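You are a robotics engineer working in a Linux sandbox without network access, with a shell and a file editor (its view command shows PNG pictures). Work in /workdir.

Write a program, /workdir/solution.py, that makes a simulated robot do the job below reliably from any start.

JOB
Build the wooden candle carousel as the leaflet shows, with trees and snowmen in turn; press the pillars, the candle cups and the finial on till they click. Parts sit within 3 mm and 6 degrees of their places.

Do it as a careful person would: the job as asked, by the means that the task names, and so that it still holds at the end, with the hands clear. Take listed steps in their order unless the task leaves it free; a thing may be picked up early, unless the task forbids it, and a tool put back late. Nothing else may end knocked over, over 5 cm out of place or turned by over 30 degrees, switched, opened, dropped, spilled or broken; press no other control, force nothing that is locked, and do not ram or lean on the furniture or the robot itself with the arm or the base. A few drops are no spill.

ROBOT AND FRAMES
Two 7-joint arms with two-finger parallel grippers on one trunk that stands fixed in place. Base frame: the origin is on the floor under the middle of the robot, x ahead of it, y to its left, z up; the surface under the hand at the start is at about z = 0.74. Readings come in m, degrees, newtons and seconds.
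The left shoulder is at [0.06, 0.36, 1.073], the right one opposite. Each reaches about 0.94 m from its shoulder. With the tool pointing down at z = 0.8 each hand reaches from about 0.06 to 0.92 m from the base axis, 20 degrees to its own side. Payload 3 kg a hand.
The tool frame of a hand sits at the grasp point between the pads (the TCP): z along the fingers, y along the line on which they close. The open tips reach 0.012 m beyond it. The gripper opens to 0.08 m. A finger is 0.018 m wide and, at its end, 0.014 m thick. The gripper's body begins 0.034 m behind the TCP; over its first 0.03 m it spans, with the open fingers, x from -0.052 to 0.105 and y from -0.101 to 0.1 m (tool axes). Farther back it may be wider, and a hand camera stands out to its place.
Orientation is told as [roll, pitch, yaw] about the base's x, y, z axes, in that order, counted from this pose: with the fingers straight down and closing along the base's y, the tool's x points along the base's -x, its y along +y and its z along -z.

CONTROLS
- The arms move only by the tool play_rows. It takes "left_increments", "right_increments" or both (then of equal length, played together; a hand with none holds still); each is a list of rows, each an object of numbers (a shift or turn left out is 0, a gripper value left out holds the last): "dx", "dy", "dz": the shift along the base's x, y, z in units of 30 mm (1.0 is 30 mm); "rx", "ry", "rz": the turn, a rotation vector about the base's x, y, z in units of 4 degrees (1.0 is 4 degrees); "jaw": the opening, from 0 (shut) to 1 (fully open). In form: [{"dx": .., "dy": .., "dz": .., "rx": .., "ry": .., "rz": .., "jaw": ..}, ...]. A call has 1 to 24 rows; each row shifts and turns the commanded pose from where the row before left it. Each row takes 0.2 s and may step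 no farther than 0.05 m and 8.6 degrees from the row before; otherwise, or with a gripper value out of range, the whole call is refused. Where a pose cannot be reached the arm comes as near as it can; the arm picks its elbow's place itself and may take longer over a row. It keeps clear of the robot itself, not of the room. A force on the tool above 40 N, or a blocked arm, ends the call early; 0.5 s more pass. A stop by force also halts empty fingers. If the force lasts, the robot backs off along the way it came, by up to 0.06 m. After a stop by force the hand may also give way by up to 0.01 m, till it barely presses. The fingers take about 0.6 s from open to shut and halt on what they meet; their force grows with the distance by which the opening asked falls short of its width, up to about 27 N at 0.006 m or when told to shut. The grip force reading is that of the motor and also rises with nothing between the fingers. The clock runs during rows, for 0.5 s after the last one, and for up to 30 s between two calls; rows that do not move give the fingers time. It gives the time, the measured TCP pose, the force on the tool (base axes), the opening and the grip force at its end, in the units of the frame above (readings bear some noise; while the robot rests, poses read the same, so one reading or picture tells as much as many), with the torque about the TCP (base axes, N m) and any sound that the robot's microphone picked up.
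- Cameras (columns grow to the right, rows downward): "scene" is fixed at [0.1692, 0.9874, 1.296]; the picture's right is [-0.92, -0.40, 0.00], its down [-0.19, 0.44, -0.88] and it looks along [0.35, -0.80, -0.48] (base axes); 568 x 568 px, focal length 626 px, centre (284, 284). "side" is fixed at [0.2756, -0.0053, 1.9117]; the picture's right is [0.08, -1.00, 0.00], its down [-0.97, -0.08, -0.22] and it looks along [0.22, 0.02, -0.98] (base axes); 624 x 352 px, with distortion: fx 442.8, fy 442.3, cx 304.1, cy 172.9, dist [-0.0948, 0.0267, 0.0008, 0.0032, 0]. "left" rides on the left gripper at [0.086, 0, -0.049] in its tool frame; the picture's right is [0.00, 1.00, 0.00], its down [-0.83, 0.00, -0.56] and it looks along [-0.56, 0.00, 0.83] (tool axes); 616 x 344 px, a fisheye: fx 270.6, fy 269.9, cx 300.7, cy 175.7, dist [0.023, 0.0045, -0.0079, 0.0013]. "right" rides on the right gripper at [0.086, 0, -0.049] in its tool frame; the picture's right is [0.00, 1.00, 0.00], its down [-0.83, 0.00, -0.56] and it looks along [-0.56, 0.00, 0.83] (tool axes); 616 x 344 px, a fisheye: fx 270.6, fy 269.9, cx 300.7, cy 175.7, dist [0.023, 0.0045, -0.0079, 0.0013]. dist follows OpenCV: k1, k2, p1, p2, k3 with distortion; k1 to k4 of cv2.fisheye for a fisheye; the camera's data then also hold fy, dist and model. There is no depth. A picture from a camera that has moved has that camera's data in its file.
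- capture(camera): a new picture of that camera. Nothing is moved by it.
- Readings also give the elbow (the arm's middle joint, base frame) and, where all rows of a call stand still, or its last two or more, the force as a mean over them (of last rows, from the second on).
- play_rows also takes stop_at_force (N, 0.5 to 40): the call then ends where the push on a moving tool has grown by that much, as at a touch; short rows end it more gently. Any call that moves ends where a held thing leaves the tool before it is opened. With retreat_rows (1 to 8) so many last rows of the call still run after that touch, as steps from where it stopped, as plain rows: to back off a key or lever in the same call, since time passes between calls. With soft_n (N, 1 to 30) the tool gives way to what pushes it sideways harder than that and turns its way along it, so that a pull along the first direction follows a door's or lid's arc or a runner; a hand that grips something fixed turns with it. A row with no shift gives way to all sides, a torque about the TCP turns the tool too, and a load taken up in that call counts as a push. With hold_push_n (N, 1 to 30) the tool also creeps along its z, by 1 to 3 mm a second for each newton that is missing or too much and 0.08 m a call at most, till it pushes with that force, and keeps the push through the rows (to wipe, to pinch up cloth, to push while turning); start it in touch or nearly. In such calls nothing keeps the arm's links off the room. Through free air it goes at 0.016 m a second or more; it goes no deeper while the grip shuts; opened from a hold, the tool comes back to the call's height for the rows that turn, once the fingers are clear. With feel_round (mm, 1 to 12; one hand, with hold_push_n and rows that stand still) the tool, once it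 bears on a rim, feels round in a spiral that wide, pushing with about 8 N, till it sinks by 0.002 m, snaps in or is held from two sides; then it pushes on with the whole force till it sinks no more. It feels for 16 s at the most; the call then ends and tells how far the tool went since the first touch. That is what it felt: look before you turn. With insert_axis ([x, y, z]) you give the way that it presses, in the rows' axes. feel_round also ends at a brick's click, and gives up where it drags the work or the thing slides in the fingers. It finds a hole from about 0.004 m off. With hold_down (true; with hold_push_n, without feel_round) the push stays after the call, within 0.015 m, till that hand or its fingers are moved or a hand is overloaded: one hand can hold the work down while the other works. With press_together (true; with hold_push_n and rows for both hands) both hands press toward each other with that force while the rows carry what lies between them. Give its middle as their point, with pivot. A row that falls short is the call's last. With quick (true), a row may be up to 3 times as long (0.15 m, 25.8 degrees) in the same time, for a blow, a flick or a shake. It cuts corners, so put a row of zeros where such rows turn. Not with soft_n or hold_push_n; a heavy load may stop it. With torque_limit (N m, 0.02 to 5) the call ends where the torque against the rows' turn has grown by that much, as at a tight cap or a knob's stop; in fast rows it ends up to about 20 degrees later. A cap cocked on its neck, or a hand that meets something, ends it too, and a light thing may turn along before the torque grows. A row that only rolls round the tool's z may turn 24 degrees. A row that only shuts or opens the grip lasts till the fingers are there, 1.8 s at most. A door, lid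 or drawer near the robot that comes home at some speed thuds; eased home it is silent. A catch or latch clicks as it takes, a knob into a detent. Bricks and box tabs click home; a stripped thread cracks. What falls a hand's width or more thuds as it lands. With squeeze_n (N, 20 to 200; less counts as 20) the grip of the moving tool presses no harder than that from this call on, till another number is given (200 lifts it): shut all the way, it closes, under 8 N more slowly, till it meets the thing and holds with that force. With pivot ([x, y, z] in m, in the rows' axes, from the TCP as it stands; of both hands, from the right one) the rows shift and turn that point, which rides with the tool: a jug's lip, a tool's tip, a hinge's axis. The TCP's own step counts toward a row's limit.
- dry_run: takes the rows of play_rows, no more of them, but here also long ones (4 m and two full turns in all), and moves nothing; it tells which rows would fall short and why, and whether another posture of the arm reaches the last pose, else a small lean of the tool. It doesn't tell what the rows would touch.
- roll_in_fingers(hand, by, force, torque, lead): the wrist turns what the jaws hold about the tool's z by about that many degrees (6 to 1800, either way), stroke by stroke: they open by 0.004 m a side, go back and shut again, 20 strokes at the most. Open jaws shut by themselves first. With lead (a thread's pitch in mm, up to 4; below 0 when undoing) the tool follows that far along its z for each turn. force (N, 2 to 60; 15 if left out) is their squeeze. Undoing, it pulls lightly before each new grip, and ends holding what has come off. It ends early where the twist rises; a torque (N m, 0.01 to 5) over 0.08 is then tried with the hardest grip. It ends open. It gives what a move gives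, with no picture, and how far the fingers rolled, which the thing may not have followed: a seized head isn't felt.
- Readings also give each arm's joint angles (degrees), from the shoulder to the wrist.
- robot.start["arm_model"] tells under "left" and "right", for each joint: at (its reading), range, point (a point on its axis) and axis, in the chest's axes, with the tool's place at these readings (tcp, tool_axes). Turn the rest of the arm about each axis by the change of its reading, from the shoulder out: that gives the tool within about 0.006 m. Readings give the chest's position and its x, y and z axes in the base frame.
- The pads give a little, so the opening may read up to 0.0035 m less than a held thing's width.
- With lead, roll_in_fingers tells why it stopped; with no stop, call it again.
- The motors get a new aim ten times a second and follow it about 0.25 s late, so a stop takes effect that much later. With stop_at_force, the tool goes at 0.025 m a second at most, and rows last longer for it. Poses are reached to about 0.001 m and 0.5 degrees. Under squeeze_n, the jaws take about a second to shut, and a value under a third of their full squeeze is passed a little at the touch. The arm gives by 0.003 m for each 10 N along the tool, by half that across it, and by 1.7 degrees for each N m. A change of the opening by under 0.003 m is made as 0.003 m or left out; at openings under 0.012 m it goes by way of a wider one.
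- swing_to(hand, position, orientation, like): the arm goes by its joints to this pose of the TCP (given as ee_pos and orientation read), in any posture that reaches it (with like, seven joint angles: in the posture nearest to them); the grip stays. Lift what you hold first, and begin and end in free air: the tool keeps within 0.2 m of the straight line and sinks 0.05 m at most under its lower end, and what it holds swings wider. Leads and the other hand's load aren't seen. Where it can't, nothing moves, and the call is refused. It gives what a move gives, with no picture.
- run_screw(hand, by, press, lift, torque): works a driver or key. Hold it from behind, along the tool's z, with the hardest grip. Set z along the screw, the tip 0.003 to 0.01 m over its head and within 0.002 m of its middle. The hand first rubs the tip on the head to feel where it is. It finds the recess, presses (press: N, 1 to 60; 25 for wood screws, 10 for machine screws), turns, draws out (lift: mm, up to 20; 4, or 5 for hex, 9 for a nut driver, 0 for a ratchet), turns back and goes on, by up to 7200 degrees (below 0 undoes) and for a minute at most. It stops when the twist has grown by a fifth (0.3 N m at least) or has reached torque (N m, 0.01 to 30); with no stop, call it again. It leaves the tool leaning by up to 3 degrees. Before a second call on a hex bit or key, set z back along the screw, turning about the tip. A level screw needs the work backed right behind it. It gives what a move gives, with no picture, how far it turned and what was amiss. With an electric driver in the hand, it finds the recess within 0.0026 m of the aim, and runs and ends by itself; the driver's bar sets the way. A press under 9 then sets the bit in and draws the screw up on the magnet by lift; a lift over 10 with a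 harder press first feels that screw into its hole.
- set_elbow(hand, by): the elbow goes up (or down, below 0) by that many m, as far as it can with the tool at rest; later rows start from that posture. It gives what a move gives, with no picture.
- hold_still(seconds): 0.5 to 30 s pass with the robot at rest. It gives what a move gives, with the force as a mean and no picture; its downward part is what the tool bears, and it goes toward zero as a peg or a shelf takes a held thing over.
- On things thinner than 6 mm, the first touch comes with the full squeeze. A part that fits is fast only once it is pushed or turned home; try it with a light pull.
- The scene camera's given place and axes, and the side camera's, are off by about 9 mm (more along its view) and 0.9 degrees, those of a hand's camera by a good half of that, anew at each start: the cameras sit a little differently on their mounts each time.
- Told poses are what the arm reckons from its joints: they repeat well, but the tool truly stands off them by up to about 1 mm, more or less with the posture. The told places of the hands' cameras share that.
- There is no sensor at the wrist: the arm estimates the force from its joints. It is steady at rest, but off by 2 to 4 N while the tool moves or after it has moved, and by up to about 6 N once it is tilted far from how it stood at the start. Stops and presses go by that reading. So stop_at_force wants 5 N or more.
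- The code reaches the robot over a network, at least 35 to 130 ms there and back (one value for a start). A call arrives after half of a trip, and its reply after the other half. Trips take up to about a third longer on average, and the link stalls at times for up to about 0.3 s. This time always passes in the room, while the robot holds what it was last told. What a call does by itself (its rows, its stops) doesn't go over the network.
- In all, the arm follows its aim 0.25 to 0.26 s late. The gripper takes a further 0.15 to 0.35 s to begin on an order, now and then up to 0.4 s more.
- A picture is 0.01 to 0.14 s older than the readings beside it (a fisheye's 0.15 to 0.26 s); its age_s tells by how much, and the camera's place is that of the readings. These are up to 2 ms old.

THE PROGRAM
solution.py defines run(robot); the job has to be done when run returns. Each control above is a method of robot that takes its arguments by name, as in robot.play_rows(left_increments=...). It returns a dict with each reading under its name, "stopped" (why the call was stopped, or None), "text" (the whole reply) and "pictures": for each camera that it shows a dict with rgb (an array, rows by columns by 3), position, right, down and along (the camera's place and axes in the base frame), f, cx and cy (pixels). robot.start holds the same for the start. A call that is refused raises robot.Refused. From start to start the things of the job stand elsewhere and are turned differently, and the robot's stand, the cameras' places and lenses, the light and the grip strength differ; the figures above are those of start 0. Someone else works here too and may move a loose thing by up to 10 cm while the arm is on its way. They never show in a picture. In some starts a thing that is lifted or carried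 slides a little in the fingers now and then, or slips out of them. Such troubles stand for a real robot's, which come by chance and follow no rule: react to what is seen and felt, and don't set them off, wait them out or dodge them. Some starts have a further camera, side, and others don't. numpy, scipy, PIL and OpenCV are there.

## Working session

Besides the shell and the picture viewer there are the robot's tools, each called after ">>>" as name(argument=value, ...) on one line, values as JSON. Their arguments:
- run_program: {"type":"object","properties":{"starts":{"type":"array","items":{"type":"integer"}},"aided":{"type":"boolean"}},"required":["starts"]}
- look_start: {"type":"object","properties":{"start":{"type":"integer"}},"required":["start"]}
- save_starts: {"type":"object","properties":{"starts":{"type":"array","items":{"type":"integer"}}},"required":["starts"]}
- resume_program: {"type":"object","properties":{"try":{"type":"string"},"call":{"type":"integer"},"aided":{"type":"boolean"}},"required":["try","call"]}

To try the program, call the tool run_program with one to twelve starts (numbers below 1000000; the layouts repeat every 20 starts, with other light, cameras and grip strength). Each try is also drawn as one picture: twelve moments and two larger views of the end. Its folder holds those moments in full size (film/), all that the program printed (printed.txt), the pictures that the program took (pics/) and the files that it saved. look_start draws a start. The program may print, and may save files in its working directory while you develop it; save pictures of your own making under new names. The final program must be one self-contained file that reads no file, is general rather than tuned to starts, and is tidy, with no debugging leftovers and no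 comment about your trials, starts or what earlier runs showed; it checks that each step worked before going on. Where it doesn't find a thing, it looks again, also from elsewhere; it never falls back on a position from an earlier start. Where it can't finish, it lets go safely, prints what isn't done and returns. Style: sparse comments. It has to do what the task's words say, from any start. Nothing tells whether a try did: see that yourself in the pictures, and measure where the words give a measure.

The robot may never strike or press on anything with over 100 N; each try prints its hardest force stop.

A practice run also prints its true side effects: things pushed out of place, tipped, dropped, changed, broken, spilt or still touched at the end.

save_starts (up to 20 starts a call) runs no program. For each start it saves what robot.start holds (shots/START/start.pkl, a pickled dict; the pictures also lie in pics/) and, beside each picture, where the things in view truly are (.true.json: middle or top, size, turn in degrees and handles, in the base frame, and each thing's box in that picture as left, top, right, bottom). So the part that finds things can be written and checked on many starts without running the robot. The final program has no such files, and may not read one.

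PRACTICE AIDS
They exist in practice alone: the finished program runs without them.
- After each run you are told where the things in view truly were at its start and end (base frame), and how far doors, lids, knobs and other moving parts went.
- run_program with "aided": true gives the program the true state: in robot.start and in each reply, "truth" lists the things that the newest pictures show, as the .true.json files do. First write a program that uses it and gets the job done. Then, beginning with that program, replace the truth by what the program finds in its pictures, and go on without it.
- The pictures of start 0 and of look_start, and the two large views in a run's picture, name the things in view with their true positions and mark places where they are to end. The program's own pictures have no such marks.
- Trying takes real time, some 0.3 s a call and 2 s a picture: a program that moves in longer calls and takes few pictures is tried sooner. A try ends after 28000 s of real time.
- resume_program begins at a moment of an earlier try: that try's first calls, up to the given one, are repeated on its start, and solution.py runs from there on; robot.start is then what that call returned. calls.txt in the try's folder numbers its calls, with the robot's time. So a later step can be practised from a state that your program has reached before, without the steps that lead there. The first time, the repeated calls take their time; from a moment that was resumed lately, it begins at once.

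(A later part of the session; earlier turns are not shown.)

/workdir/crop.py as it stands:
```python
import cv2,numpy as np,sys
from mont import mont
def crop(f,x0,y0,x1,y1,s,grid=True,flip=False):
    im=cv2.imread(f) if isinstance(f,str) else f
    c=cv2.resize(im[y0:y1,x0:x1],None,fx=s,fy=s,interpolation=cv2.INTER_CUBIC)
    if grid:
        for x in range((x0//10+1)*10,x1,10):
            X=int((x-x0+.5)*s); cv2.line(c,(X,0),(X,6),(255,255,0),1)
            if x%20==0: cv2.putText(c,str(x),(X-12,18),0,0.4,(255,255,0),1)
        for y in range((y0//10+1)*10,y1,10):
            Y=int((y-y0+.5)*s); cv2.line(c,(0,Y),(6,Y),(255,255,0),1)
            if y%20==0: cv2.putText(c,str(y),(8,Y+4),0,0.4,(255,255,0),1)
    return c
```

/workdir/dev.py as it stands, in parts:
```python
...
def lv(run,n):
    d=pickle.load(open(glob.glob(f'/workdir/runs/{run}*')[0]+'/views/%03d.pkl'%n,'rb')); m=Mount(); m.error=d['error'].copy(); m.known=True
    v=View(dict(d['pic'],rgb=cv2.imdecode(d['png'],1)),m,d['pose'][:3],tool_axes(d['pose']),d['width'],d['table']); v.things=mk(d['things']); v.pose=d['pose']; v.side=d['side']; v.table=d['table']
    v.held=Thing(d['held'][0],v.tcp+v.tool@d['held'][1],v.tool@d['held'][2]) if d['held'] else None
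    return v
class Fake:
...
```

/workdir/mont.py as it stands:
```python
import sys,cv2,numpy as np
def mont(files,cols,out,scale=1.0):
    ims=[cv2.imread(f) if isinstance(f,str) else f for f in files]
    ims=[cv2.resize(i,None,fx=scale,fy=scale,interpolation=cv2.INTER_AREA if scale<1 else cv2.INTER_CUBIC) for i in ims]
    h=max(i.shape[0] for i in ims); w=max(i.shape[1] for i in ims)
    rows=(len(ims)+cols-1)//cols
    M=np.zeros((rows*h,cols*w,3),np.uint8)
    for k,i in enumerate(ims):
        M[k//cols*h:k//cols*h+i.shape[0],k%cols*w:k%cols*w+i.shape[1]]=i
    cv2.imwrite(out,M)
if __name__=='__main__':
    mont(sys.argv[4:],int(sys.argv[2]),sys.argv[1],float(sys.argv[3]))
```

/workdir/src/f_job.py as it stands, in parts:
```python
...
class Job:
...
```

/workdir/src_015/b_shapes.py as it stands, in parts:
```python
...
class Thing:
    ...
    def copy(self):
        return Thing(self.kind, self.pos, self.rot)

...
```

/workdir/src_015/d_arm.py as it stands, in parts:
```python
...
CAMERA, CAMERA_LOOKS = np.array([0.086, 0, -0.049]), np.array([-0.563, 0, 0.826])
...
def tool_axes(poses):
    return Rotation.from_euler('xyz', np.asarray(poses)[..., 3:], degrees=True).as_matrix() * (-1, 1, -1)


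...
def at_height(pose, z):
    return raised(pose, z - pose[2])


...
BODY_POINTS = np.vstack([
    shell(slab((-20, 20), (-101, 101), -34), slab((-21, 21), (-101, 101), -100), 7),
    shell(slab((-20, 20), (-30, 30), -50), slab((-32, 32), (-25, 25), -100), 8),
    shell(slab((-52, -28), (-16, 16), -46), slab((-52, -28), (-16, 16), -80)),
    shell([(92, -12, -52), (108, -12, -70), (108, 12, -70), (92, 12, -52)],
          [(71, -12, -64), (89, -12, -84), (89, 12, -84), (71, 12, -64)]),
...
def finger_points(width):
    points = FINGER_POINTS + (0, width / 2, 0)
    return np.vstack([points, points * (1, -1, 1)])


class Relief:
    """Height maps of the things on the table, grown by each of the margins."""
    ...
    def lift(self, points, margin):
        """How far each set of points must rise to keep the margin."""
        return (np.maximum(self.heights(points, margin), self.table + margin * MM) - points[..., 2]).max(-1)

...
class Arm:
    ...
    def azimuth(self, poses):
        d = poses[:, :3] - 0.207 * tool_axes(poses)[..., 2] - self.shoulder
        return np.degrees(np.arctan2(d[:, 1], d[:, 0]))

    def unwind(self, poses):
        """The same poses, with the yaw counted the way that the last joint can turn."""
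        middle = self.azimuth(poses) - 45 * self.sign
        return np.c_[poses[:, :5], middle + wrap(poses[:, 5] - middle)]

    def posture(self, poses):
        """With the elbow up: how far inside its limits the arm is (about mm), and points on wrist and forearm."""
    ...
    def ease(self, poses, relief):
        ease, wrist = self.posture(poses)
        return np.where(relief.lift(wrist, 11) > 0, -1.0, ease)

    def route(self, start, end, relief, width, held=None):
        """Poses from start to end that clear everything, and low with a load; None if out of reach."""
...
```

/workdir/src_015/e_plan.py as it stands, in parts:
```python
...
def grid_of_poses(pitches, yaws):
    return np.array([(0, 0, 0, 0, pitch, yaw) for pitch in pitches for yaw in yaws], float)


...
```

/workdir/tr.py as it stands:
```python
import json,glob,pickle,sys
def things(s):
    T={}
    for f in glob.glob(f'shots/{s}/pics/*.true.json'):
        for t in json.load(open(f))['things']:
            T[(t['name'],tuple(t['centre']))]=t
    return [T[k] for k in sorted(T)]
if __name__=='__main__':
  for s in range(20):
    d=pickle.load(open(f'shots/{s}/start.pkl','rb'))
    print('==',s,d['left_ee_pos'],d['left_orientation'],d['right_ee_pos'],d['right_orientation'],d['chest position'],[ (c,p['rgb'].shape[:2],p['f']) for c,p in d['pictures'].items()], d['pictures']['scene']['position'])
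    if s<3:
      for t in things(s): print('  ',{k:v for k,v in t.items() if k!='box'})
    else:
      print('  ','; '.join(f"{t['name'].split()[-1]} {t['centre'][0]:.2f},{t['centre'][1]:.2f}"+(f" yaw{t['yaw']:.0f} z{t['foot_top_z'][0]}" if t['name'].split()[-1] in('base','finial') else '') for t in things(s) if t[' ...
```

```bash
cd /workdir; sed -n 400,760p src/f_job.py
```

```text
        self.things.remove(part)
        arm.move(raised(arm.pose, 0.02), 0.007, settle=1)
        self.see_held(arm, self.look(arm))

    def let_go(self, arm):
        part = arm.holding()
        if part.tip < 10:
            part.rot = spin(part.yaw)
        arm.held = None
        self.things.append(part)
        arm.jaws(max(PARTS[part.kind].opening * MM, arm.width + 0.008))
        arm.move(raised(arm.pose, 0.06), 0.015, settle=1)
        return part

    def set_down(self, arm, place):
        self.travel(arm, raised(place, 0.025), pace=0.03)
        arm.follow(raised(place, -0.001), 0.002, stop_at_force=6)
        part = self.let_go(arm)
        part.pos[2] += self.table - part.envelope()[:, 2].min()

    def relay(self, arm, goal, yaw):
        poses = place_poses(arm.held, goal, [yaw])
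        poses[:, 5] = yaw + wrap(poses[:, 5] - yaw)
        self.set_down(arm, poses[np.abs(poses[:, 5] - yaw).argmin()])

    def put_aside(self, arm):
        """Sets what the hand holds down on a free spot: upright if it can, else as flat as it can."""
        planner, spec, options = Planner([arm], self.things, self.table), PARTS[arm.held.kind], []
        outside = np.vstack([arm.held.envelope(), finger_points(arm.width) + UP * 1.5 * MM])
        for spot in planner.free_spots(arm.held.kind, self.area, arm.pose, 6):
            for rest, yaw in [((0, 0), 0)] + list(itertools.product(spec.rests, range(0, 360, 45))):
                goal = resting(arm.held.kind, spot, self.table, rest, yaw)
                exact = place_poses(arm.held, goal)
                for steepest in (None, (-30, 50), (-16, 24)):
                    poses = exact.copy()
                    poses[:, 4] = np.clip(poses[:, 4], *steepest) if steepest else poses[:, 4]
                    poses[:, 2] = self.table - (tool_axes(poses)[:, 2] @ outside.T).min(1)
                    rated = planner.rate(poses, max(spec.opening * MM, arm.width + 0.008), planner.relief)
                    for cost, pose in zip(*rated.get(arm, ((), ()))):
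                        askew = abs(arm.holding(pose).tip - goal.tip)
                        cost += goal.tip / 20 + abs(pose[5] - arm.pose[5]) / 200 + (askew > 3) * (10 + askew / 5)
                        options.append((cost + 40 * max(0.23 - apart(spot, self.one('base').pos), 0), pose))
        if not options:
            raise Trouble(f'no place for the {arm.held.kind}')
        self.set_down(arm, min(options, key=lambda o: o[0])[1])

    def aim(self, arm, seat, yaw, height):
        """The pose that holds the part at that height over its seat."""
        seat.pos = min(seats_on(self.things, seat.kind), key=lambda s: apart(s.pos, seat.pos)).pos
        if seat.kind == 'frame':
            seat.rot = self.one('base').rot @ spin(45)
        return raised(place_poses(arm.held, seat, [yaw])[0], height)

    def fit(self, arm, seat, yaw):
        """Puts the held part on its seat."""
        spec = PARTS[seat.kind]
        depth = spec.depth * MM
        self.travel(arm, self.aim(arm, seat, yaw, depth + HOVER), pace=0.03)
        for height in (depth + 5 * MM, depth + 2 * MM):
            view = self.look(arm)
            self.see_held(arm, view)
            self.track(view, [arm.holding()], (0, -9, 9) * (seat.kind in FIGURES))
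            pose = self.aim(arm, seat, yaw, height)
            pose[:2] += (arm.holding(arm.pose).pos - arm.holding().pos)[:2]
            arm.move([at_height(pose, arm.pose[2]), pose], 0.008, settle=2)
            note('aimed', seat, (arm.holding().pos - seat.pos) / MM)
        arm.clicked = False
        for ahead, across in FEELS:
            pose = self.aim(arm, seat, yaw, -MM)
            pose[:3] += spin(yaw) @ (ahead, across, 0) * MM
            pose[:2] += (arm.holding(arm.pose).pos - arm.holding().pos)[:2] * (not ahead and not across)
            arm.follow([at_height(pose, arm.pose[2]), pose], 1.5 * MM, stop_at_force=10)
            gap = (arm.holding().pos[2] - self.table) - (seat.pos[2] - self.one('base').pos[2])
            note('pushed', seat.kind, ahead, across, (arm.holding().pos - seat.pos) / MM)
            if gap < 5 * MM:
                break
            arm.move(raised(arm.pose, 2 * MM), 0.002)
        else:
            raise Trouble(f'the {seat.kind} does not go on')
        if spec.clicks:
            self.push_home(arm)
        part = self.let_go(arm)
        self.check_seat(arm, part, seat)

    def push_home(self, arm):
        rest = arm.push
        for force in PRESSES:
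            if not arm.clicked:
                more = max(force - max(arm.push - min(rest, 3), 0), 5)
                arm.follow(raised(arm.pose, -(3 + 0.4 * more) * MM), 0.8 * MM, stop_at_force=more)
        arm.follow(at_height(arm.pose, arm.measured[2]))

    def check_seat(self, arm, part, seat):
        view = self.look(arm)
        self.track(view, turns=(0, -9, 9, -18, 18) * (part.kind in FIGURES))
        part.pos = min(seats_on(self.things, seat.kind), key=lambda s: apart(s.pos, seat.pos)).pos
        part.rot, part.fast = spin(part.yaw), arm.clicked
        if not self.sits(view, part, arm.clicked):
            raise Trouble(f'the {part.kind} does not sit in its place')

    def reach_for(self, poses, opening, without):
        """The arm and pose, of those given, that suit best."""
        planner = Planner(self.arms, [t for t in self.things if t not in without], self.table)
        options = [(cost + 2 * apart(arm.pose, pose), arm, pose)
                   for arm, rated in planner.rate(poses, opening, planner.relief).items() for cost, pose in zip(*rated)]
        if not options:
            raise Trouble('no arm reaches it')
        return min(options, key=lambda o: o[0])[1:]

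    def press(self, part):
        """Presses a part home with the tips of the shut fingers."""
        poses = grid_of_poses((0,), YAWS)
        poses[:, :3] = part.pos + UP * (part.shape.height + 12 * MM)
        arm, pose = self.reach_for(poses, 0, [part])
        self.travel(arm, raised(pose, 0.04), 0.0)
        before, view = part.pos.copy(), self.look(arm)
        self.track(view)
        if not self.sits(view, part):
            raise Trouble(f'the {part.kind} does not sit in its place')
        pose[:3] += part.pos - before
        arm.clicked = False
        arm.move([at_height(pose, arm.pose[2]), raised(pose, 0.008)], 0.008)
        arm.follow(raised(pose, -0.002), 1.5 * MM, stop_at_force=8)
        self.push_home(arm)
        gap = arm.measured[2] - pose[2]
        arm.move(raised(pose, 0.06), 0.015)
        note('press', part, gap / MM, arm.clicked)
        if not arm.clicked and gap > MM:
            raise Trouble(f'the {part.kind} does not click')
        part.fast = True

    def turn_table(self, angle):
        """Turns the turntable by its spindle."""
        table = self.one('turntable')
        poses = grid_of_poses((0,), YAWS)
        poses[:, :3] = table.pos + UP * PARTS['turntable'].heights[0] * MM
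        relief = Relief([t for t in self.things if t is not table], self.table)
        options = []
        for arm in self.arms:
            for pose in arm.unwind(poses):
                sweep = pose + np.outer(np.linspace(0, angle, 7), np.eye(6)[5])
                if relief.room(sweep, 0.03).min() > 4:
                    options.append((min(arm.ease(sweep, relief).min(), 70) - 50 * apart(arm.pose, pose), arm, sweep))
        if not options:
            return
        _, arm, sweep = max(options, key=lambda o: o[0])
        self.travel(arm, raised(sweep[0], 0.05), 0.03)
        before = table.pos.copy()
        self.track(self.look(arm))
        sweep[:, :3] += table.pos - before
        arm.move([at_height(sweep[0], arm.pose[2]), sweep[0]], 0.012)
        arm.jaws(0)
        arm.move(sweep, 0.02, settle=1)
        arm.jaws(0.03)
        self.things = turned(self.things, angle)
        arm.move(raised(arm.pose, 0.05), 0.015, settle=2)
        self.track(self.look(arm), turns=range(-36, 37, 9))

    def slide_base(self, goal):
        """Slides the bare base over the table, held by two of its pegs; False if no arm can."""
        base, poses = self.one('base'), []
        for angle, side in itertools.product(range(0, 360, 90), (-45, 45)):
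            a, b = base.world(np.array([CUP_RING * heading(angle), PILLAR_RING * heading(angle + side)]) * MM)
            poses += [(*(a + b) / 2 + UP * (BASE_TOP + 14) * MM, 0, 0, bearing(b - a) + yaw) for yaw in (-90, 90)]
        turning, options = wrap(goal.yaw - base.yaw), []
        planner = Planner(self.arms, self.things, self.table)
        for arm, rated in planner.rate(np.array(poses), 0.08, planner.relief).items():
            for cost, pose in zip(*rated):
                sweep = np.array([(*base.pos + (goal.pos - base.pos) * t + spin(turning * t) @ (pose[:3] - base.pos),
                                   0, 0, pose[5] + turning * t) for t in np.linspace(0, 1, 7)])
                if planner.without(base).room(sweep, 0.08).min() > 4:
                    options.append((cost - min(arm.ease(sweep, planner.relief).min(), 80) / 10, arm, sweep))
        if not options:
            return False
        _, arm, sweep = min(options, key=lambda o: o[0])
        self.travel(arm, raised(sweep[0], 0.05), 0.08)
        before = base.pos.copy()
        self.track(self.look(arm))
        sweep[:, :3] += base.pos - before
        arm.move([at_height(sweep[0], arm.pose[2]), sweep[0]], 0.005, stop_at_force=8)
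        arm.jaws(0)
        arm.move(sweep, 0.006, settle=2)
        arm.jaws(0.08)
        base.pos, base.rot = goal.pos, goal.rot
        arm.move(raised(arm.pose, 0.05), 0.015, settle=2)
        self.track(self.look(arm))
        return True

    # Choosing and doing the next move

    def far_side(self, base):
        """What placing the cups at the back would cost with the base there."""
        base.seated = True
        things = foreseen([base, self.one('leaflet')], ('cup',))
        planner, cup = Planner(self.arms, things, self.table), resting('cup', base.pos, self.table)
        grips = [in_tool(cup, pose) for pose in pick_poses(cup, self.table) if pose[5] == 0]
        costs = []
        for seat in sorted(seats_on(things, 'cup'), key=lambda s: -s.pos[0])[:2]:
            poses = np.vstack([place_poses(held, seat) for held in grips])
            rated = planner.rate(poses, PARTS['cup'].opening * MM, planner.relief)
            costs.append(min([cost.min() for cost, _ in rated.values()] + [40]))
        return max(costs)

    def handier_places(self):
        """Poses for the base, best first, that bring its far side within reach and stray little from where it stood."""
        base = self.one('base')
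        cost, posts, options = self.far_side(base.copy()), Relief(self.things[1:], self.table).posts, []
        starts = [base] + [self.home] * (apart(base.pos, self.home.pos) > 0.01) if cost > 5 else []
        shifts, angles = (0, 0.02, 0.04, 0.07, 0.1), (0, -14, 14, -26, 26, -45, 45)
        for start, shift, angle in itertools.product(starts, shifts, angles):
            goal = Thing('base', start.pos - (shift, 0, 0), start.rot @ spin(angle))
            way = np.linspace(base.pos, goal.pos, 8)[:, None, :2]
            gaps = (np.linalg.norm(posts[:, :2] - way, axis=2) - posts[:, 2]).min(1) - base.shape.radius
            if gaps.min() >= min(gaps[0], 0.012):
                stray = max(apart(goal.pos, self.home.pos) / 0.045, abs(wrap(goal.yaw - self.home.yaw)) / 28)
                options.append((self.far_side(goal) + 2 + stray + 8 * (stray > 1), goal))
        note('reach', [x for o in sorted(options, key=lambda o: o[0])[:3] for x in o], cost)
        return [goal for total, goal in sorted(options, key=lambda o: o[0]) if total < cost]

    def fetch_early(self):
        """A move to a better spot for a part that the growing carousel would shut in, or None."""
        now = Planner(self.arms, self.things, self.table)
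        for kinds in STEPS[1:]:
            later = Planner(self.arms, foreseen(self.things, kinds), self.table)
            for part in self.loose(kinds):
                cost = min([picks[:, 0].min() for _, picks in later.picks(part).values()] + [40])
                if cost > 5:
                    move = self.first_reachable(now.relays(part, seats_on(later.things, part.kind), self.area, later))
                    move = move or self.first_reachable(now.any_grips(part)[::3])
                    note('early', part, cost, move and now.pinch(move))
                    if move and now.pinch(move) < cost - 3:
                        return move
        return None

    def first_reachable(self, moves):
        for move in moves[:10]:
            arm, others = move.arm, Relief([t for t in self.things if t is not move.part], self.table)
            self.make_way(arm)
            legs = [arm.route(arm.pose, move.pick, others, move.opening)]
            if move.goal:
                above = raised(move.place, PARTS[move.part.kind].depth * MM + HOVER)
                carry = arm.route(move.pick, above, others, move.opening, in_tool(move.part, move.pick))
                legs.append(carry if carry is None else np.vstack([carry, move.place]))
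            if all(leg is not None for leg in legs) and arm.can_follow(*legs):
                return move
        return None

    def make_room(self, kinds, parts):
        """Turns the turntable if that makes the next move much easier."""
        planner, options = Planner(self.arms, self.things, self.table), []
        cost = min([m.cost for m in planner.direct(parts, self.free_seats(kinds))[:1]] + [99])
        for angle in () if cost <= 4 else range(-160, 181, 20) if kinds == FIGURES else (-40, -20, 20, 40):
            planner.suppose(turned(self.things, angle))
            options += [(m.cost + 1.5 + abs(angle) / 180, angle)
                        for m in planner.direct(parts, self.free_seats(kinds, planner.things))[:1]]
        if options and min(options)[0] < cost:
            note('turn options', cost, sorted(options)[:3])
            self.turn_table(min(options)[1])

    def best_move(self, kinds, parts, seats):
        """Straight to a seat if that is easy, else by way of the table."""
        planner = Planner(self.arms, self.things, self.table)
        move = self.first_reachable(planner.direct(parts, seats)) if seats else None
        if seats and (move is None or move.cost > 5):
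            onward = planner
            if kinds == FIGURES:
                onward = Planner(self.arms, [t for t in self.things if not (t.seated and t.kind in kinds)], self.table)
                spots = self.one('turntable').world(ring(FIGURE_RING, DISC_TOP) * MM)
                seats = [Thing(kind, spot) for kind in kinds for spot in spots]
            relays = [m for part in ([move.part] if move else parts)
                      for m in planner.relays(part, seats, self.area, onward)]
            relay = self.first_reachable(sorted(relays, key=lambda m: m.cost))
            if relay is not None and (move is None or relay.cost + 2.5 < move.cost):
                move = relay
        if move is None or not move.part.upright and planner.pinch(move) > 6:
            grips = [m for part in ([move.part] if move else parts) for m in planner.any_grips(part)]
            grip = self.first_reachable(sorted(grips, key=lambda m: m.cost)[::3])
            if grip is not None and (move is None or grip.cost < planner.pinch(move) + 1):
                move = grip
        return move

    def advance(self, kinds):
        unpressed = [t for t in self.things if t.kind in kinds and t.seated and PARTS[t.kind].clicks and not t.fast]
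        strays = [t for t in self.loose(PARTS) if apart(t.middle, self.one('base').pos) < 0.12]
        if unpressed and not strays:
            return self.press(unpressed[0])
        parts = [t for t in strays if t.kind in kinds] or strays or self.loose(kinds)
        if not parts or not self.free_seats(kinds) and not strays:
            raise Trouble('a part is missing')
        move = None
        if not strays and kinds == STEPS[0]:
            if any(map(self.slide_base, self.handier_places())):
                return
            move = self.fetch_early()
        if not strays and kinds[0] in ('tree', 'cup', 'candle'):
            self.make_room(kinds, parts)
        seats = self.free_seats(kinds) if len(strays) < 2 and parts[0].kind in kinds else []
        move = move or self.best_move(kinds, parts, seats)
        if move is None:
            raise Trouble(f'no way to move the {parts[0].kind}')
        note('move', move)
        self.take(move)
        if move.goal is None:
            self.put_aside(move.arm)
        elif move.goal in seats:
            self.fit(move.arm, move.goal, move.place[5])
        else:
            self.relay(move.arm, move.goal, move.place[5])

    def free_hand(self, arm):
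        """Sets down whatever the hand still holds, and lifts the hand."""
        arm.pose = arm.measured
        if arm.held and arm.width > 0.002:
            arm.move(raised(arm.pose, 0.02), 0.005)
            self.put_aside(arm)
        arm.held = None
        if arm.width < 0.024:
            arm.jaws(0.03)
        arm.follow(at_height(arm.pose, max(arm.pose[2], self.table + 0.26)), 0.02)

    def build(self):
        for arm in self.arms:
            arm.follow(at_height(arm.pose, max(arm.pose[2], TRAVEL_HEIGHT)))
        setbacks, in_a_row, lost = 0, 0, True
        while setbacks < 40 and in_a_row < 8:
            try:
                if lost:
                    for arm in self.arms:
                        self.free_hand(arm)
                    self.survey(in_a_row and in_a_row - 1)
                    lost = False
                kinds = next((kinds for kinds in STEPS if self.undone(kinds)), None)
                if kinds is None:
                    return
                note('state', self)
                left = self.undone(kinds)
                self.advance(kinds)
                if self.undone(kinds) < left:
                    in_a_row = 0
                else:
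                    setbacks += 0.5
            except Trouble as trouble:
                print(f'{trouble}; looking again')
                note('TROUBLE', trouble)
                setbacks, in_a_row, lost = setbacks + 1, in_a_row + 1, True


def run(robot):
    job = Job(robot)
    note("job", job)
    job.build()
    for arm in job.arms:
        try:
            job.free_hand(arm)
            job.park(arm)
        except Trouble as trouble:
            print(trouble)
    left = [' and '.join(kinds) for kinds in STEPS if job.undone(kinds)]
    print('Not done: ' + ', '.join(left) if left else 'The carousel is built.')
```

```bash
cd /workdir; cat dev.py; cat t13.py; cat mkres.py; cat build.py; cat devnote.py; cat drops.py dropcfg.py; ls runs/016_start316 | head -20
```

```text
import glob,pickle,time,sys,os,json
_src=''.join(open(f).read() for f in sorted(glob.glob('/workdir/src/[a-z]_*.py')))
os.environ.setdefault('NOTE','print')
_new=_src+open('/workdir/devnote.py').read()
if not os.path.exists('/workdir/_all.py') or open('/workdir/_all.py').read()!=_new: open('/workdir/_all.py','w').write(_new)
from _all import *
from crop import crop
from mont import mont
from tr import things as truth
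np.set_printoptions(precision=4,suppress=True,linewidth=200)
def tool_of(o): return Rotation.from_euler('xyz',o,degrees=True).as_matrix()@np.diag([-1.,1,-1])
def load(f,mount,hand=None,table=0.741):
    p=pickle.load(open(f,'rb')); s=p['state']
    if hand is None: hand=min(('left','right'),key=lambda h:np.linalg.norm(np.array(s[h+'_ee_pos'])-p['position']))
    if isinstance(mount,dict): mount=mount[hand]
    v=View(p,mount,np.array(s[hand+'_ee_pos']),tool_of(s[hand+'_orientation']),s[hand+'_width'],table); v.hand=hand; v.name=f
    return v
def draw(v,things,s=3,others=(),pad=15,box=None,mask=False):
    rows=visible_edges(v,things,others); UV=v.project(rows[:,:3])
    if box is None:
        if not len(UV): return np.zeros((10,10,3),np.uint8)
        box=(*np.maximum(UV.min(0).astype(int)-pad,0),*np.minimum(UV.max(0).astype(int)+pad,(616,344)))
    x0,y0,x1,y1=box; im=v.rgb[...,::-1].copy()
    if mask: im[v.clear<.5]//=2
    c=crop(im,x0,y0,x1,y1,s,grid=False)
    for u,r in zip(UV,rows): cv2.circle(c,(int((u[0]-x0+.5)*s),int((u[1]-y0+.5)*s)),1 if s>1.5 else 0,(0,255,0) if r[9]>=0 else (255,255,0),-1)
    return c
PAL=np.array([(200,160,120),(60,170,230),(40,70,130),(0,255,255),(0,0,255),(0,170,0),(255,255,255),(200,0,200)],np.float32)
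def classes(v): return np.einsum('chw,ck->hwk',v.colours*(0.4+0.6*v.clear),PAL).astype(np.uint8)

def mk(l):
    out=[]
    for k,p,r,s,f in l:
        t=Thing(k,p,r); t.seated,t.fast=s,f; out.append(t)
    return out
def lv(run,n):
    d=pickle.load(open(glob.glob(f'/workdir/runs/{run}*')[0]+'/views/%03d.pkl'%n,'rb')); m=Mount(); m.error=d['error'].copy(); m.known=True
    v=View(dict(d['pic'],rgb=cv2.imdecode(d['png'],1)),m,d['pose'][:3],tool_axes(d['pose']),d['width'],d['table']); v.things=mk(d['things']); v.pose=d['pose']; v.side=d['side']; v.table=d['table']
    v.held=Thing(d['held'][0],v.tcp+v.tool@d['held'][1],v.tool@d['held'][2]) if d['held'] else None
    return v
class Fake:
    class Refused(Exception): pass
    def __init__(s,n=0): s.start=pickle.load(open(f'/workdir/shots/{n}/start.pkl','rb'))
from _all import _f as fmt
from dev import *
def state(run,n):
    d=pickle.load(open(glob.glob(f'runs/{run}*')[0]+'/views/state%02d.pkl'%n,'rb')); job=Job(Fake(0)); job.things=mk(d['things']); job.table=d['table']; job.area=d['area']
    for a,(p,e) in zip(job.arms,d['arms']): a.pose=p; a.mount.error=e; a.mount.known=True; a.can_follow=lambda *l:True
    job.make_way=lambda a:0
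    return job
if __name__=='__main__':
    job=state(sys.argv[1],int(sys.argv[2])); job.take=lambda m:False; job.turn_table=lambda a:(print('turn',a),setattr(job,'things',turned(job.things,a)))
    t0=time.time(); job.advance(next(k for k in STEPS if job.undone(k))); print(time.time()-t0)
# python3 mkres.py RUN VIEW [stop_kind] -> res.py : a harness that gives a resumed program its memory
import sys,pickle,glob,base64
run=glob.glob('/workdir/runs/'+sys.argv[1]+'*')[0]
v=pickle.load(open(run+'/views/%03d.pkl'%int(sys.argv[2]),'rb')); s=pickle.load(open(sorted(glob.glob(run+'/views/state*'))[0],'rb'))
d=dict(things=v['things'],table=v['table'],area=s['area'],errors=[a[1] for a in s['arms']],held=v['held'],side=v['side'])
open('/workdir/res.py','w').write('''

import base64 as _b64
_M = _pk.loads(_b64.b64decode(%r))
_init = Job.__init__
def _init2(self, robot):
    _init(self, robot)
    self.table, self.area = _M['table'], _M['area']
    for k, p, r, s, f in _M['things']:
        t = Thing(k, p, r); t.seated, t.fast, t.sure = s, f, True; self.things.append(t)
    self.home = self.things[0].copy()
    for arm, e in zip(self.arms, _M['errors']):
        arm.mount.error, arm.mount.known = e.copy(), True
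Job.__init__ = _init2
STEPS_TO_DO = %r
_undone = Job.undone
Job.undone = lambda self, kinds: _undone(self, kinds) if STEPS.index(kinds) < STEPS_TO_DO else 0
'''%(base64.b64encode(pickle.dumps(d)),int(sys.argv[3]) if len(sys.argv)>3 else 9))
import glob,sys,re
src=''.join(open(f).read() for f in sorted(glob.glob('/workdir/src/[a-z]_*.py')))
if len(sys.argv)>1 and sys.argv[1]=='final':
    src=''.join(l for l in src.splitlines(True) if not l.lstrip().startswith('note('))
else:
    src+=open('/workdir/devnote.py').read()
    for f in sys.argv[1:]: src+=open(f).read()
open('/workdir/solution.py','w').write(src); compile(src,'s','exec'); print(len(src.splitlines()),'lines')


import pickle as _pk, time as _time, os as _os
_LOG = None
_N = {'pic': 0, 'state': 0, 't0': _time.time(), 't': 0.0}
def _f(x):
    if isinstance(x, Thing):
        return '<%s %.1f %.1f %.1f tip%.1f %.1f%s>' % (x.kind, *(x.pos * 1000), x.tip, x.yaw if x.tip < 20 and x.shape.period else bearing(x.axis), ' S' * bool(x.seated))
    if isinstance(x, Move):
        return 'cost %.1f %s %s pick %s -> %s place %s' % (x.cost, x.arm.side, _f(x.part), _f(x.pick), _f(x.goal), _f(x.place) if x.goal else '[0 0 0|0 0 0] open %.0f' % (x.opening * 1000))
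    if isinstance(x, (float, np.floating)): return '%.2f' % x
    if isinstance(x, np.ndarray) and x.shape == (6,) and abs(x[2]) > 0.6 and abs(x[2]) < 1.4 and abs(x[0]) < 1.1: return '[%.1f %.1f %.1f|%.1f %.1f %.1f]' % (*(x[:3] * 1000), *x[3:])
    if isinstance(x, (np.ndarray, list, tuple)): return '[' + ' '.join(map(_f, x)) + ']'
    return str(x)
def note(tag, *a):
    try: _note(tag, *a)
    except Exception as e: print('note failed', tag, repr(e))
def _note(tag, *a):
    global _LOG
    if _os.environ.get('NOTE') == 'off': return
    if _LOG is None: _LOG = open('log.txt', 'w') if not _os.environ.get('NOTE') else __import__('sys').stdout
    if tag == 'resume':
        return
    if tag == 'play':
        arm, n, o = a; r = arm.reading; s = arm.side; _N['t'] = r['time_s']
        a = (s[0], n, o or '', arm.measured, 'F', r[s + '_ft_force'], 'w%.1f' % (arm.width * 1000), 'q', [round(q) for q in r[s + '_joint angles']], (r['stopped'] or '')[:70], r.get('heard') or '', [k for k in r if 'reach' in k] or '')
        tag = '  play'
    if tag == 'picture':
        arm, p, pose = a; _N['pic'] += 1
        d = {k: v for k, v in p.items() if k != 'rgb'}
        job = _N.get('job')
        th = [(t.kind, t.pos, t.rot, t.seated, t.fast) for t in job.things] if job else []
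        _os.makedirs('views', exist_ok=True)
        _pk.dump(dict(pic=d, png=cv2.imencode('.png', p['rgb'])[1], pose=pose, width=arm.width, side=arm.side, error=arm.mount.error, things=th, table=job.table if job else 0.741,
                      held=(arm.held.kind, arm.held.pos, arm.held.rot) if arm.held else None), open('views/%03d.pkl' % _N['pic'], 'wb'))
        a = (_N['pic'],)
    if tag == 'job':
        _N['job'] = a[0]; return
    if tag == 'state':
        job = a[0]; _N['state'] += 1
        _os.makedirs('views', exist_ok=True)
        _pk.dump(dict(things=[(t.kind, t.pos, t.rot, t.seated, t.fast) for t in job.things], table=job.table, area=job.area, time=_N['t'],
                      arms=[(m.pose, m.mount.error) for m in job.arms]), open('views/state%02d.pkl' % _N['state'], 'wb'))
        a = (_N['state'], 'real %.0f' % (_time.time() - _N['t0']))
    print('%.1f' % _N['t'], tag, *map(_f, a), file=_LOG, flush=True)


# test harness: lets parts fall on the way to their seats
_fit, _go = Job.fit, Job.go
_D = {'armed': False, 'rng': None, 'last': None, 'n': 0}
def _fit2(self, arm, seat, yaw):
    if _D['rng'] is None:
        _D['rng'] = np.random.default_rng(int(arm.robot.start['pictures']['scene']['rgb'].sum()) % 100000)
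        _D['from'] = _D['rng'].choice(DROP_FROM)
    step = next(i for i, kinds in enumerate(STEPS) if seat.kind in kinds)
    key = (seat.kind, self.undone(STEPS[step]))
    _D['armed'] = key != _D['last'] and step >= _D['from'] and _D['n'] < DROP_MAX and _D['rng'].random() < DROP_P[step]
    if _D['armed']:
        _D['last'] = key
        _D['n'] += 1
    return _fit(self, arm, seat, yaw)
def _go2(self, arm, pose, jaw=None, pace=0.04):
    if not (arm.held and _D['armed']):
        return _go(self, arm, pose, jaw, pace)
    _D['armed'] = False
    route = arm.route(arm.pose, pose, Relief(self.things, self.table), arm.width, arm.held)
    marks = arm.spaced(route, pace)
    k = min(int(len(marks) * _D['rng'].uniform(0.45, 1.1)), len(marks) - 1)
    rows = arm.rows(marks[:k + 1]) + [{'dx': 0.0}] * (k == len(marks) - 1) * 3
    rows[max(len(rows) - 4, 0)]['jaw'] = min((arm.width + 0.016) / 0.08, 1)
    cut = max(len(rows) - 12, 0)
    for first in range(0, cut, 24):
        arm.play(rows[first:min(first + 24, cut)])
    arm.play(rows[cut:])
    arm.pose = marks[k]
    arm.jaws(0)
    note('TROUBLE', 'DROP', arm.held.kind, 'r%.0f' % (1000 * apart(arm.holding().pos, self.one('base').pos)), 'h%.0f' % (1000 * (arm.holding().pos[2] - self.table)))
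    raise Trouble('dropped')
Job.fit, Job.go = _fit2, _go2

DROP_FROM, DROP_MAX = (0, 1, 2, 3, 4, 5), 3
DROP_P = (0.3, 0.4, 0.35, 0.35, 0.4, 0.5, 0.5, 0.6)
calls.txt
film
film.png
log.txt
pics
printed.txt
solution.py
views
```

```bash
cd /workdir; cat src/a_head.py src/e_plan.py
```

```text
"""Builds the wooden candle carousel with two arms and their hand cameras."""
import itertools
from collections import namedtuple

import cv2
import numpy as np
from scipy.ndimage import uniform_filter
from scipy.optimize import linear_sum_assignment
from scipy.spatial.transform import Rotation

MM = 0.001
EYE = np.eye(3)
UP = EYE[2]


def unit(v):
    return v / (np.linalg.norm(v, axis=-1, keepdims=True) + 1e-12)


def heading(degrees):
    return np.array([np.cos(np.radians(degrees)), np.sin(np.radians(degrees)), 0.0])


def bearing(v):
    return float(np.degrees(np.arctan2(v[1], v[0])))


def wrap(angle, period=360.0):
    return (angle + period / 2) % period - period / 2


def turn(vector):
    return Rotation.from_rotvec(vector).as_matrix()


def spin(degrees):
    return turn(UP * np.radians(degrees))


def apart(a, b):
    return float(np.hypot(a[0] - b[0], a[1] - b[1]))


# ---------------------------------------------------------------- planning

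# heights: where to grip it along its axis, best first; floor: how low the fingertips may reach on it;
# opening: to pass over it; pitch: the handiest; depth: how far it goes on to its seat;
# rests: how it can lie, as (tip, height of its foot).
Part = namedtuple('Part', 'heights floor opening pitch depth clicks rests')
PARTS = {
    'turntable': Part((168, 110, 70), 0, 24, 0, 18, False, [(104, 47.6)]),
    'tree': Part((33, 24, 43), 0, 38, -33, 10, False, [(95, 13.6)]),
    'snowman': Part((36, 30, 16), 0, 37, -33, 10, False, [(94, 12.9)]),
    'pillar': Part((108, 80, 50), 0, 34, -8, 10, True, [(90, 10)]),
    'cup': Part((0,), 15.6, 36, -8, 9.5, True, [(71, 10.4), (113, 20.5), (180, 27.7)]),
    'candle': Part((48, 36), 0, 28, -8, 12.7, False, [(90, 6.9)]),
    'frame': Part((0,), 1.2, 28, -16, 79, False, []),
    'fan': Part((0,), 21.8, 38, 0, 43.5, False, []),
    'finial': Part((22.8,), 0, 36, 55, 9.3, True, [(85, 8.8)]),
}
PITCHES = (-36, -33, -30, -24, -16, -8, 0, 8, 16, 24, 32, 40)
STEEP_PITCHES = (-36, -28, -16, 0, 16, 28, 40, 52, 64)
YAWS = np.arange(0, 360, 12)
FRAME_GRIP = 48 * MM
HOVER = 0.04

Move = namedtuple('Move', 'cost arm part pick opening goal place')


def grid_of_poses(pitches, yaws):
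    return np.array([(0, 0, 0, 0, pitch, yaw) for pitch in pitches for yaw in yaws], float)


def pick_poses(part, table):
    """Hand poses that grip the part."""
    spec = PARTS[part.kind]
    yaws = YAWS if abs(part.axis[2]) > 0.97 else bearing(part.axis) + np.array([0, 180])
    poses = grid_of_poses(PITCHES, part.yaw + np.arange(0, 360, 90) if part.kind == 'frame' else yaws)
    x, z = tool_axes(poses)[..., 0], tool_axes(poses)[..., 2]
    reach = 12 * np.abs(z @ part.axis) + 9 * np.abs(x @ part.axis)
    level = max(part.envelope()[:, 2].min(), table)
    found = []
    for height in spec.heights[:1] if part.standing else spec.heights:
        height = np.maximum(height, spec.floor + reach)
        if part.kind == 'cup':
            height = np.where(z @ part.axis > 0, 11.4 - reach, height)
        tcp = part.pos + np.outer(height * MM, part.axis)
        if part.kind == 'frame':
            tcp += unit(x * (1, 1, 0)) * FRAME_GRIP
        low = level + (1.2 + 12 * np.abs(z[:, 2]) + 9 * np.abs(x[:, 2])) * MM
        found.append(np.c_[tcp + z * (np.maximum(low - tcp[:, 2], 0) / z[:, 2])[:, None], poses[:, 3:]])
    return np.vstack(found)


def upright_pitch(held):
    return np.degrees(np.arctan2(held.axis[0], -held.axis[2]))


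def place_poses(held, goal, yaws=YAWS):
    """Hand poses that bring the held thing to the goal."""
    upright = upright_pitch(held)
    if abs(goal.axis[2]) < 0.97:
        poses = np.array([(0, 0, 0, 0, upright + goal.tip, bearing(goal.axis)),
                          (0, 0, 0, 0, upright - goal.tip, bearing(-goal.axis))])
    else:
        poses = grid_of_poses([upright + 180 * (not goal.standing)], yaws)
    poses[:, 4] = wrap(poses[:, 4])
    if held.kind == 'frame':
        own = (tool_axes(poses) @ held.rot)[:, :, 0]
        poses[:, 5] += wrap(goal.yaw - np.degrees(np.arctan2(own[:, 1], own[:, 0])), 90)
    poses[:, :3] = goal.pos - tool_axes(poses) @ held.pos
    return poses


def resting(kind, spot, level, rest=(0, 0), yaw=0):
    thing = Thing(kind, spot, spin(yaw) @ turn([0, np.radians(rest[0]), 0]))
    thing.pos += spot - thing.middle
    thing.pos[2] = level + rest[1] * MM
    return thing


class Planner:
    """Finds the hand poses for a move that keep well clear of everything and well within reach."""

    def __init__(self, arms, things, table):
        self.arms, self.table = arms, table
        self.picked, self.reliefs = {}, {}
        self.suppose(things)

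    def suppose(self, things):
        self.things, self.relief, self.placed = things, Relief(things, self.table), {}

    def without(self, part):
        if part not in self.reliefs:
            self.reliefs[part] = Relief([t for t in self.things if t is not part], self.table)
        return self.reliefs[part]

    def rate(self, poses, opening, relief):
        """For each arm: what the poses that it can take cost, and those poses."""
        poses = poses[(poses[:, 4] > -60) & (poses[:, 4] < 95)]
        room = relief.room(poses, opening) if len(poses) else np.zeros(0)
        poses, cost = poses[room > 0], np.interp(room[room > 0], MARGINS, (9, 3, 1, 0.3, 0))
        options = {}
        for arm in self.arms if len(poses) else ():
            own = arm.unwind(poses)
            ease = np.minimum(arm.ease(own, relief), arm.posture(raised(own, 0.1))[0] + 15)
            if (ease > 0).any():
                options[arm] = (cost + np.maximum(60 - ease, 0) ** 2 / 700)[ease > 0], own[ease > 0]
        return options

    def picks(self, part, instead=None):
        """Ways to take the part, by arm and by how it then sits in the hand."""
        if part not in self.picked:
            spec, groups = PARTS[part.kind], {}
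            poses = pick_poses(part, self.table)
            body = poses[:, None, :3] + BODY_POINTS[::2] @ tool_axes(poses).transpose(0, 2, 1)
            poses = poses[Relief([part], self.table).lift(body, 2) <= 0]
            for arm, options in self.rate(poses, spec.opening * MM, self.without(instead or part)).items():
                for cost, pose in zip(*options):
                    held = in_tool(part, pose)
                    key = tuple(np.round(np.r_[held.pos / MM, held.axis * 50]))
                    cost += abs(upright_pitch(held) - spec.pitch) / (4 if part.kind == 'frame' else 20)
                    if spec.heights[0]:
                        cost += np.clip((abs(part.local(pose[:3])[2] / MM - spec.heights[0]) - 6) / 3, 0, 2)
                    groups.setdefault((arm, key), (held, []))[1].append(np.r_[cost, pose])
            self.picked[part] = {key: (held, np.array(rows)) for key, (held, rows) in groups.items()}
        return self.picked[part]

    def pinch(self, move):
        """What the lack of room and reach costs at the move's pick."""
        return self.rate(move.pick[None], move.opening, self.without(move.part))[move.arm][0][0]

    def any_grips(self, part):
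        """Ways to get hold of a fallen part, even askew or by its ends, best first."""
        own, others = Relief([part], self.table), self.without(part)
        leans = grid_of_poses(STEEP_PITCHES, bearing(part.axis) + np.arange(0, 360, 15))
        poses = np.vstack([leans + np.r_[spot, 0, 0, 0] for spot in part.world(stem(0.1, 0.9, 9) * part.shape.height)])
        grips = []
        for opening in np.arange(PARTS[part.kind].opening - 6, 81, 6) * MM:
            axes = tool_axes(poses).transpose(0, 2, 1)
            swept = np.vstack([finger_points(w) for w in np.linspace(0.014, opening, 3)[1:]])
            fingers = poses[:, None, :3] + swept @ axes
            lift = np.maximum(others.lift(fingers, 2) - 1.2 * MM, 0)
            fingers[..., 2] += lift[:, None]
            outer = fingers[:, len(swept) // 2:]
            fits = (own.heights(outer, 2) < outer[..., 2]).all(1)
            deep = outer[..., 2].min(1) < poses[:, 2] - 3 * MM
            trial, poses = (poses + np.outer(lift, np.eye(6)[2]))[fits & deep], poses[deep & ~fits]
            trial = trial[own.lift(trial[:, None, :3] + BODY_POINTS[::2] @ tool_axes(trial).transpose(0, 2, 1), 2) <= 0]
            for arm, options in self.rate(trial, opening, others).items():
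                for cost, pose in zip(*options):
                    askew = np.degrees(np.arcsin(min(abs(tool_axes(pose)[:, 1] @ part.axis), 1)))
                    cost += np.interp(askew, (0, 45, 65, 90), (0, 7, 10, 5)) + abs(pose[4]) / 40
                    cost += 80 * np.linalg.norm(pose[:3] - part.middle)
                    grips.append(Move(cost, arm, part, pose, opening, None, None))
            if not len(poses):
                break
        return sorted(grips, key=lambda g: g.cost)

    def moves(self, part, goal, instead=None):
        found, opening = [], PARTS[part.kind].opening * MM
        for (arm, key), (held, picks) in self.picks(part, instead).items():
            if (key, goal) not in self.placed:
                poses = place_poses(held, goal, YAWS if part.kind != 'frame' else np.arange(0, 360, 90))
                self.placed[key, goal] = self.rate(poses, opening, self.relief)
            if arm in self.placed[key, goal]:
                costs, places = self.placed[key, goal][arm]
                total = picks[:, :1] + costs + np.abs(picks[:, 6:] - places[:, 5]) / 200
                i, j = np.unravel_index(total.argmin(), total.shape)
                found.append(Move(total[i, j], arm, part, picks[i, 1:], opening, goal, places[j]))
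        return found

    def direct(self, parts, seats):
        """Moves of parts to seats, best first; a pairing that leaves the rest no way comes later."""
        moves = [[self.moves(p, s) if p.kind == s.kind else [] for s in seats] for p in parts]
        costs = np.array([[min([m.cost for m in cell] + [40]) for cell in row] for row in moves])
        pairs = set(zip(*linear_sum_assignment(costs)))
        ranked = [(m.cost + 4 * ((i, j) not in pairs), m) for i, row in enumerate(moves)
                  for j, cell in enumerate(row) for m in cell]
        return [m for _, m in sorted(ranked, key=lambda r: r[0])]

    def free_spots(self, kind, area, near, count=4):
        spots = np.array([p for p in grid(0.02).reshape(-1, 3) if cv2.pointPolygonTest(area, tuple(p[:2]), False) > 0])
        posts = self.relief.posts
        gap = (np.linalg.norm(spots[:, None, :2] - posts[:, :2], axis=2) - posts[:, 2]).min(1) - SHAPES[kind].radius
        behind = np.maximum(spots[:, 0] - min(self.things[0].pos[0] + 0.04, 0.64), 0)
        merit = np.minimum(gap, 0.1) - 0.12 * np.linalg.norm(spots[:, :2] - near[:2], axis=1) - 0.4 * behind
        found = []
        for i in np.argsort(-merit):
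            if gap[i] > 0.025 and len(found) < count and all(apart(spots[i], f) > 0.09 for f in found):
                found.append(spots[i])
        return found

    def relays(self, part, seats, area, onward):
        """Moves to the table after which the part is easier to bring to a seat, best first."""
        found = []
        rests = [r for r in PARTS[part.kind].rests if r[0] < min(part.tip + 15, 170)]
        yaws = (0, 30, 60) if part.kind == 'frame' else (0,)
        for spot in self.free_spots(part.kind, area, seats[0].pos):
            goals = [resting(part.kind, spot, self.table, yaw=yaw) for yaw in yaws]
            goals += [resting(part.kind, spot, self.table, rest, yaw) for rest in rests for yaw in range(0, 360, 45)]
            for goal in goals:
                moves = self.moves(part, goal)
                if moves:
                    costs = [m.cost for s in seats if s.kind == part.kind for m in onward.moves(goal, s, part)]
                    costs += [30 + goal.tip / 5] * (goal.tip < part.tip - 15)
                    found += [m._replace(cost=m.cost + min(costs)) for m in moves if costs]
        return sorted(found, key=lambda m: m.cost)
```

```bash
cd /workdir; cat > t29.py <<'EOF'
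from dev import *
v=lv('016_start316',146)
job=Job(Fake(0)); job.things=v.things; job.table=v.table
arm=job.arms[1]; arm.pose=v.pose.copy(); arm.pose=arm.unwind(arm.pose[None])[0]
print(fmt(arm.pose), arm.posture(arm.pose[None])[0])
relief=Relief(job.things,job.table)
target=np.array([0.8434,-0.0227,0.765]); distance=0.2
middle = arm.azimuth(np.r_[target, 0, 0, 0][None])[0] - 45 * arm.sign
for k, yaw in enumerate(middle + np.linspace(-115, 115, 4)):
    poses = grid_of_poses((-10, 25, 10, 34) if k % 2 else (25, 10, -10, 34), [yaw])
    axes = tool_axes(poses)
    poses[:, :3] = target - axes @ (CAMERA + CAMERA_LOOKS * distance)
    points = poses[:, None, :3] + np.vstack([BODY_POINTS, finger_points(0.06)]) @ axes.transpose(0, 2, 1)
    poses[:, 2] += np.maximum(relief.lift(points, 16) + 0.025, 0)
    for p,e in zip(poses,arm.ease(poses, relief)):
        r=arm.route(arm.pose,p,relief,0.06)
        print(k,fmt(p),'%.0f'%e, 'raised %.0f'%arm.posture(at_height(p,job.table+0.24)[None])[0][0], r is not None)
EOF
python3 t29.py
```

```text
[803.5 -46.8 881.6|-0.1 -9.7 29.6] [26.7187]
0 [860.5 -40.9 891.3|0.0 25.0 -46.7] -100 raised -107 False
0 [839.3 -18.3 884.1|0.0 10.0 -46.7] -64 raised -73 False
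0 [811.6 11.1 874.8|0.0 -10.0 -46.7] -28 raised -36 False
0 [872.8 -53.9 924.4|0.0 34.0 -46.7] -124 raised -129 False
1 [803.2 -45.9 874.8|0.0 -10.0 29.9] 27 raised 21 True
1 [865.1 -10.2 881.6|0.0 25.0 29.9] -173 raised -183 False
1 [838.2 -25.7 884.1|0.0 10.0 29.9] -84 raised -94 False
1 [880.6 -1.3 912.1|0.0 34.0 29.9] -227 raised -234 False
2 [836.3 1.3 881.6|0.0 25.0 106.6] -74 raised -81 False
2 [845.1 -28.5 884.1|0.0 10.0 106.6] -57 raised -65 False
2 [856.7 -67.1 890.6|0.0 -10.0 106.6] -48 raised -56 False
2 [831.1 18.4 876.2|0.0 34.0 106.6] -87 raised -92 False
3 [889.7 -20.0 953.6|0.0 -10.0 183.3] -138 raised -141 False
3 [818.4 -24.1 881.6|0.0 25.0 183.3] 43 raised 41 False
3 [849.4 -22.4 884.1|0.0 10.0 183.3] -26 raised -32 False
3 [800.5 -25.2 876.2|0.0 34.0 183.3] 41 raised 56 False
```

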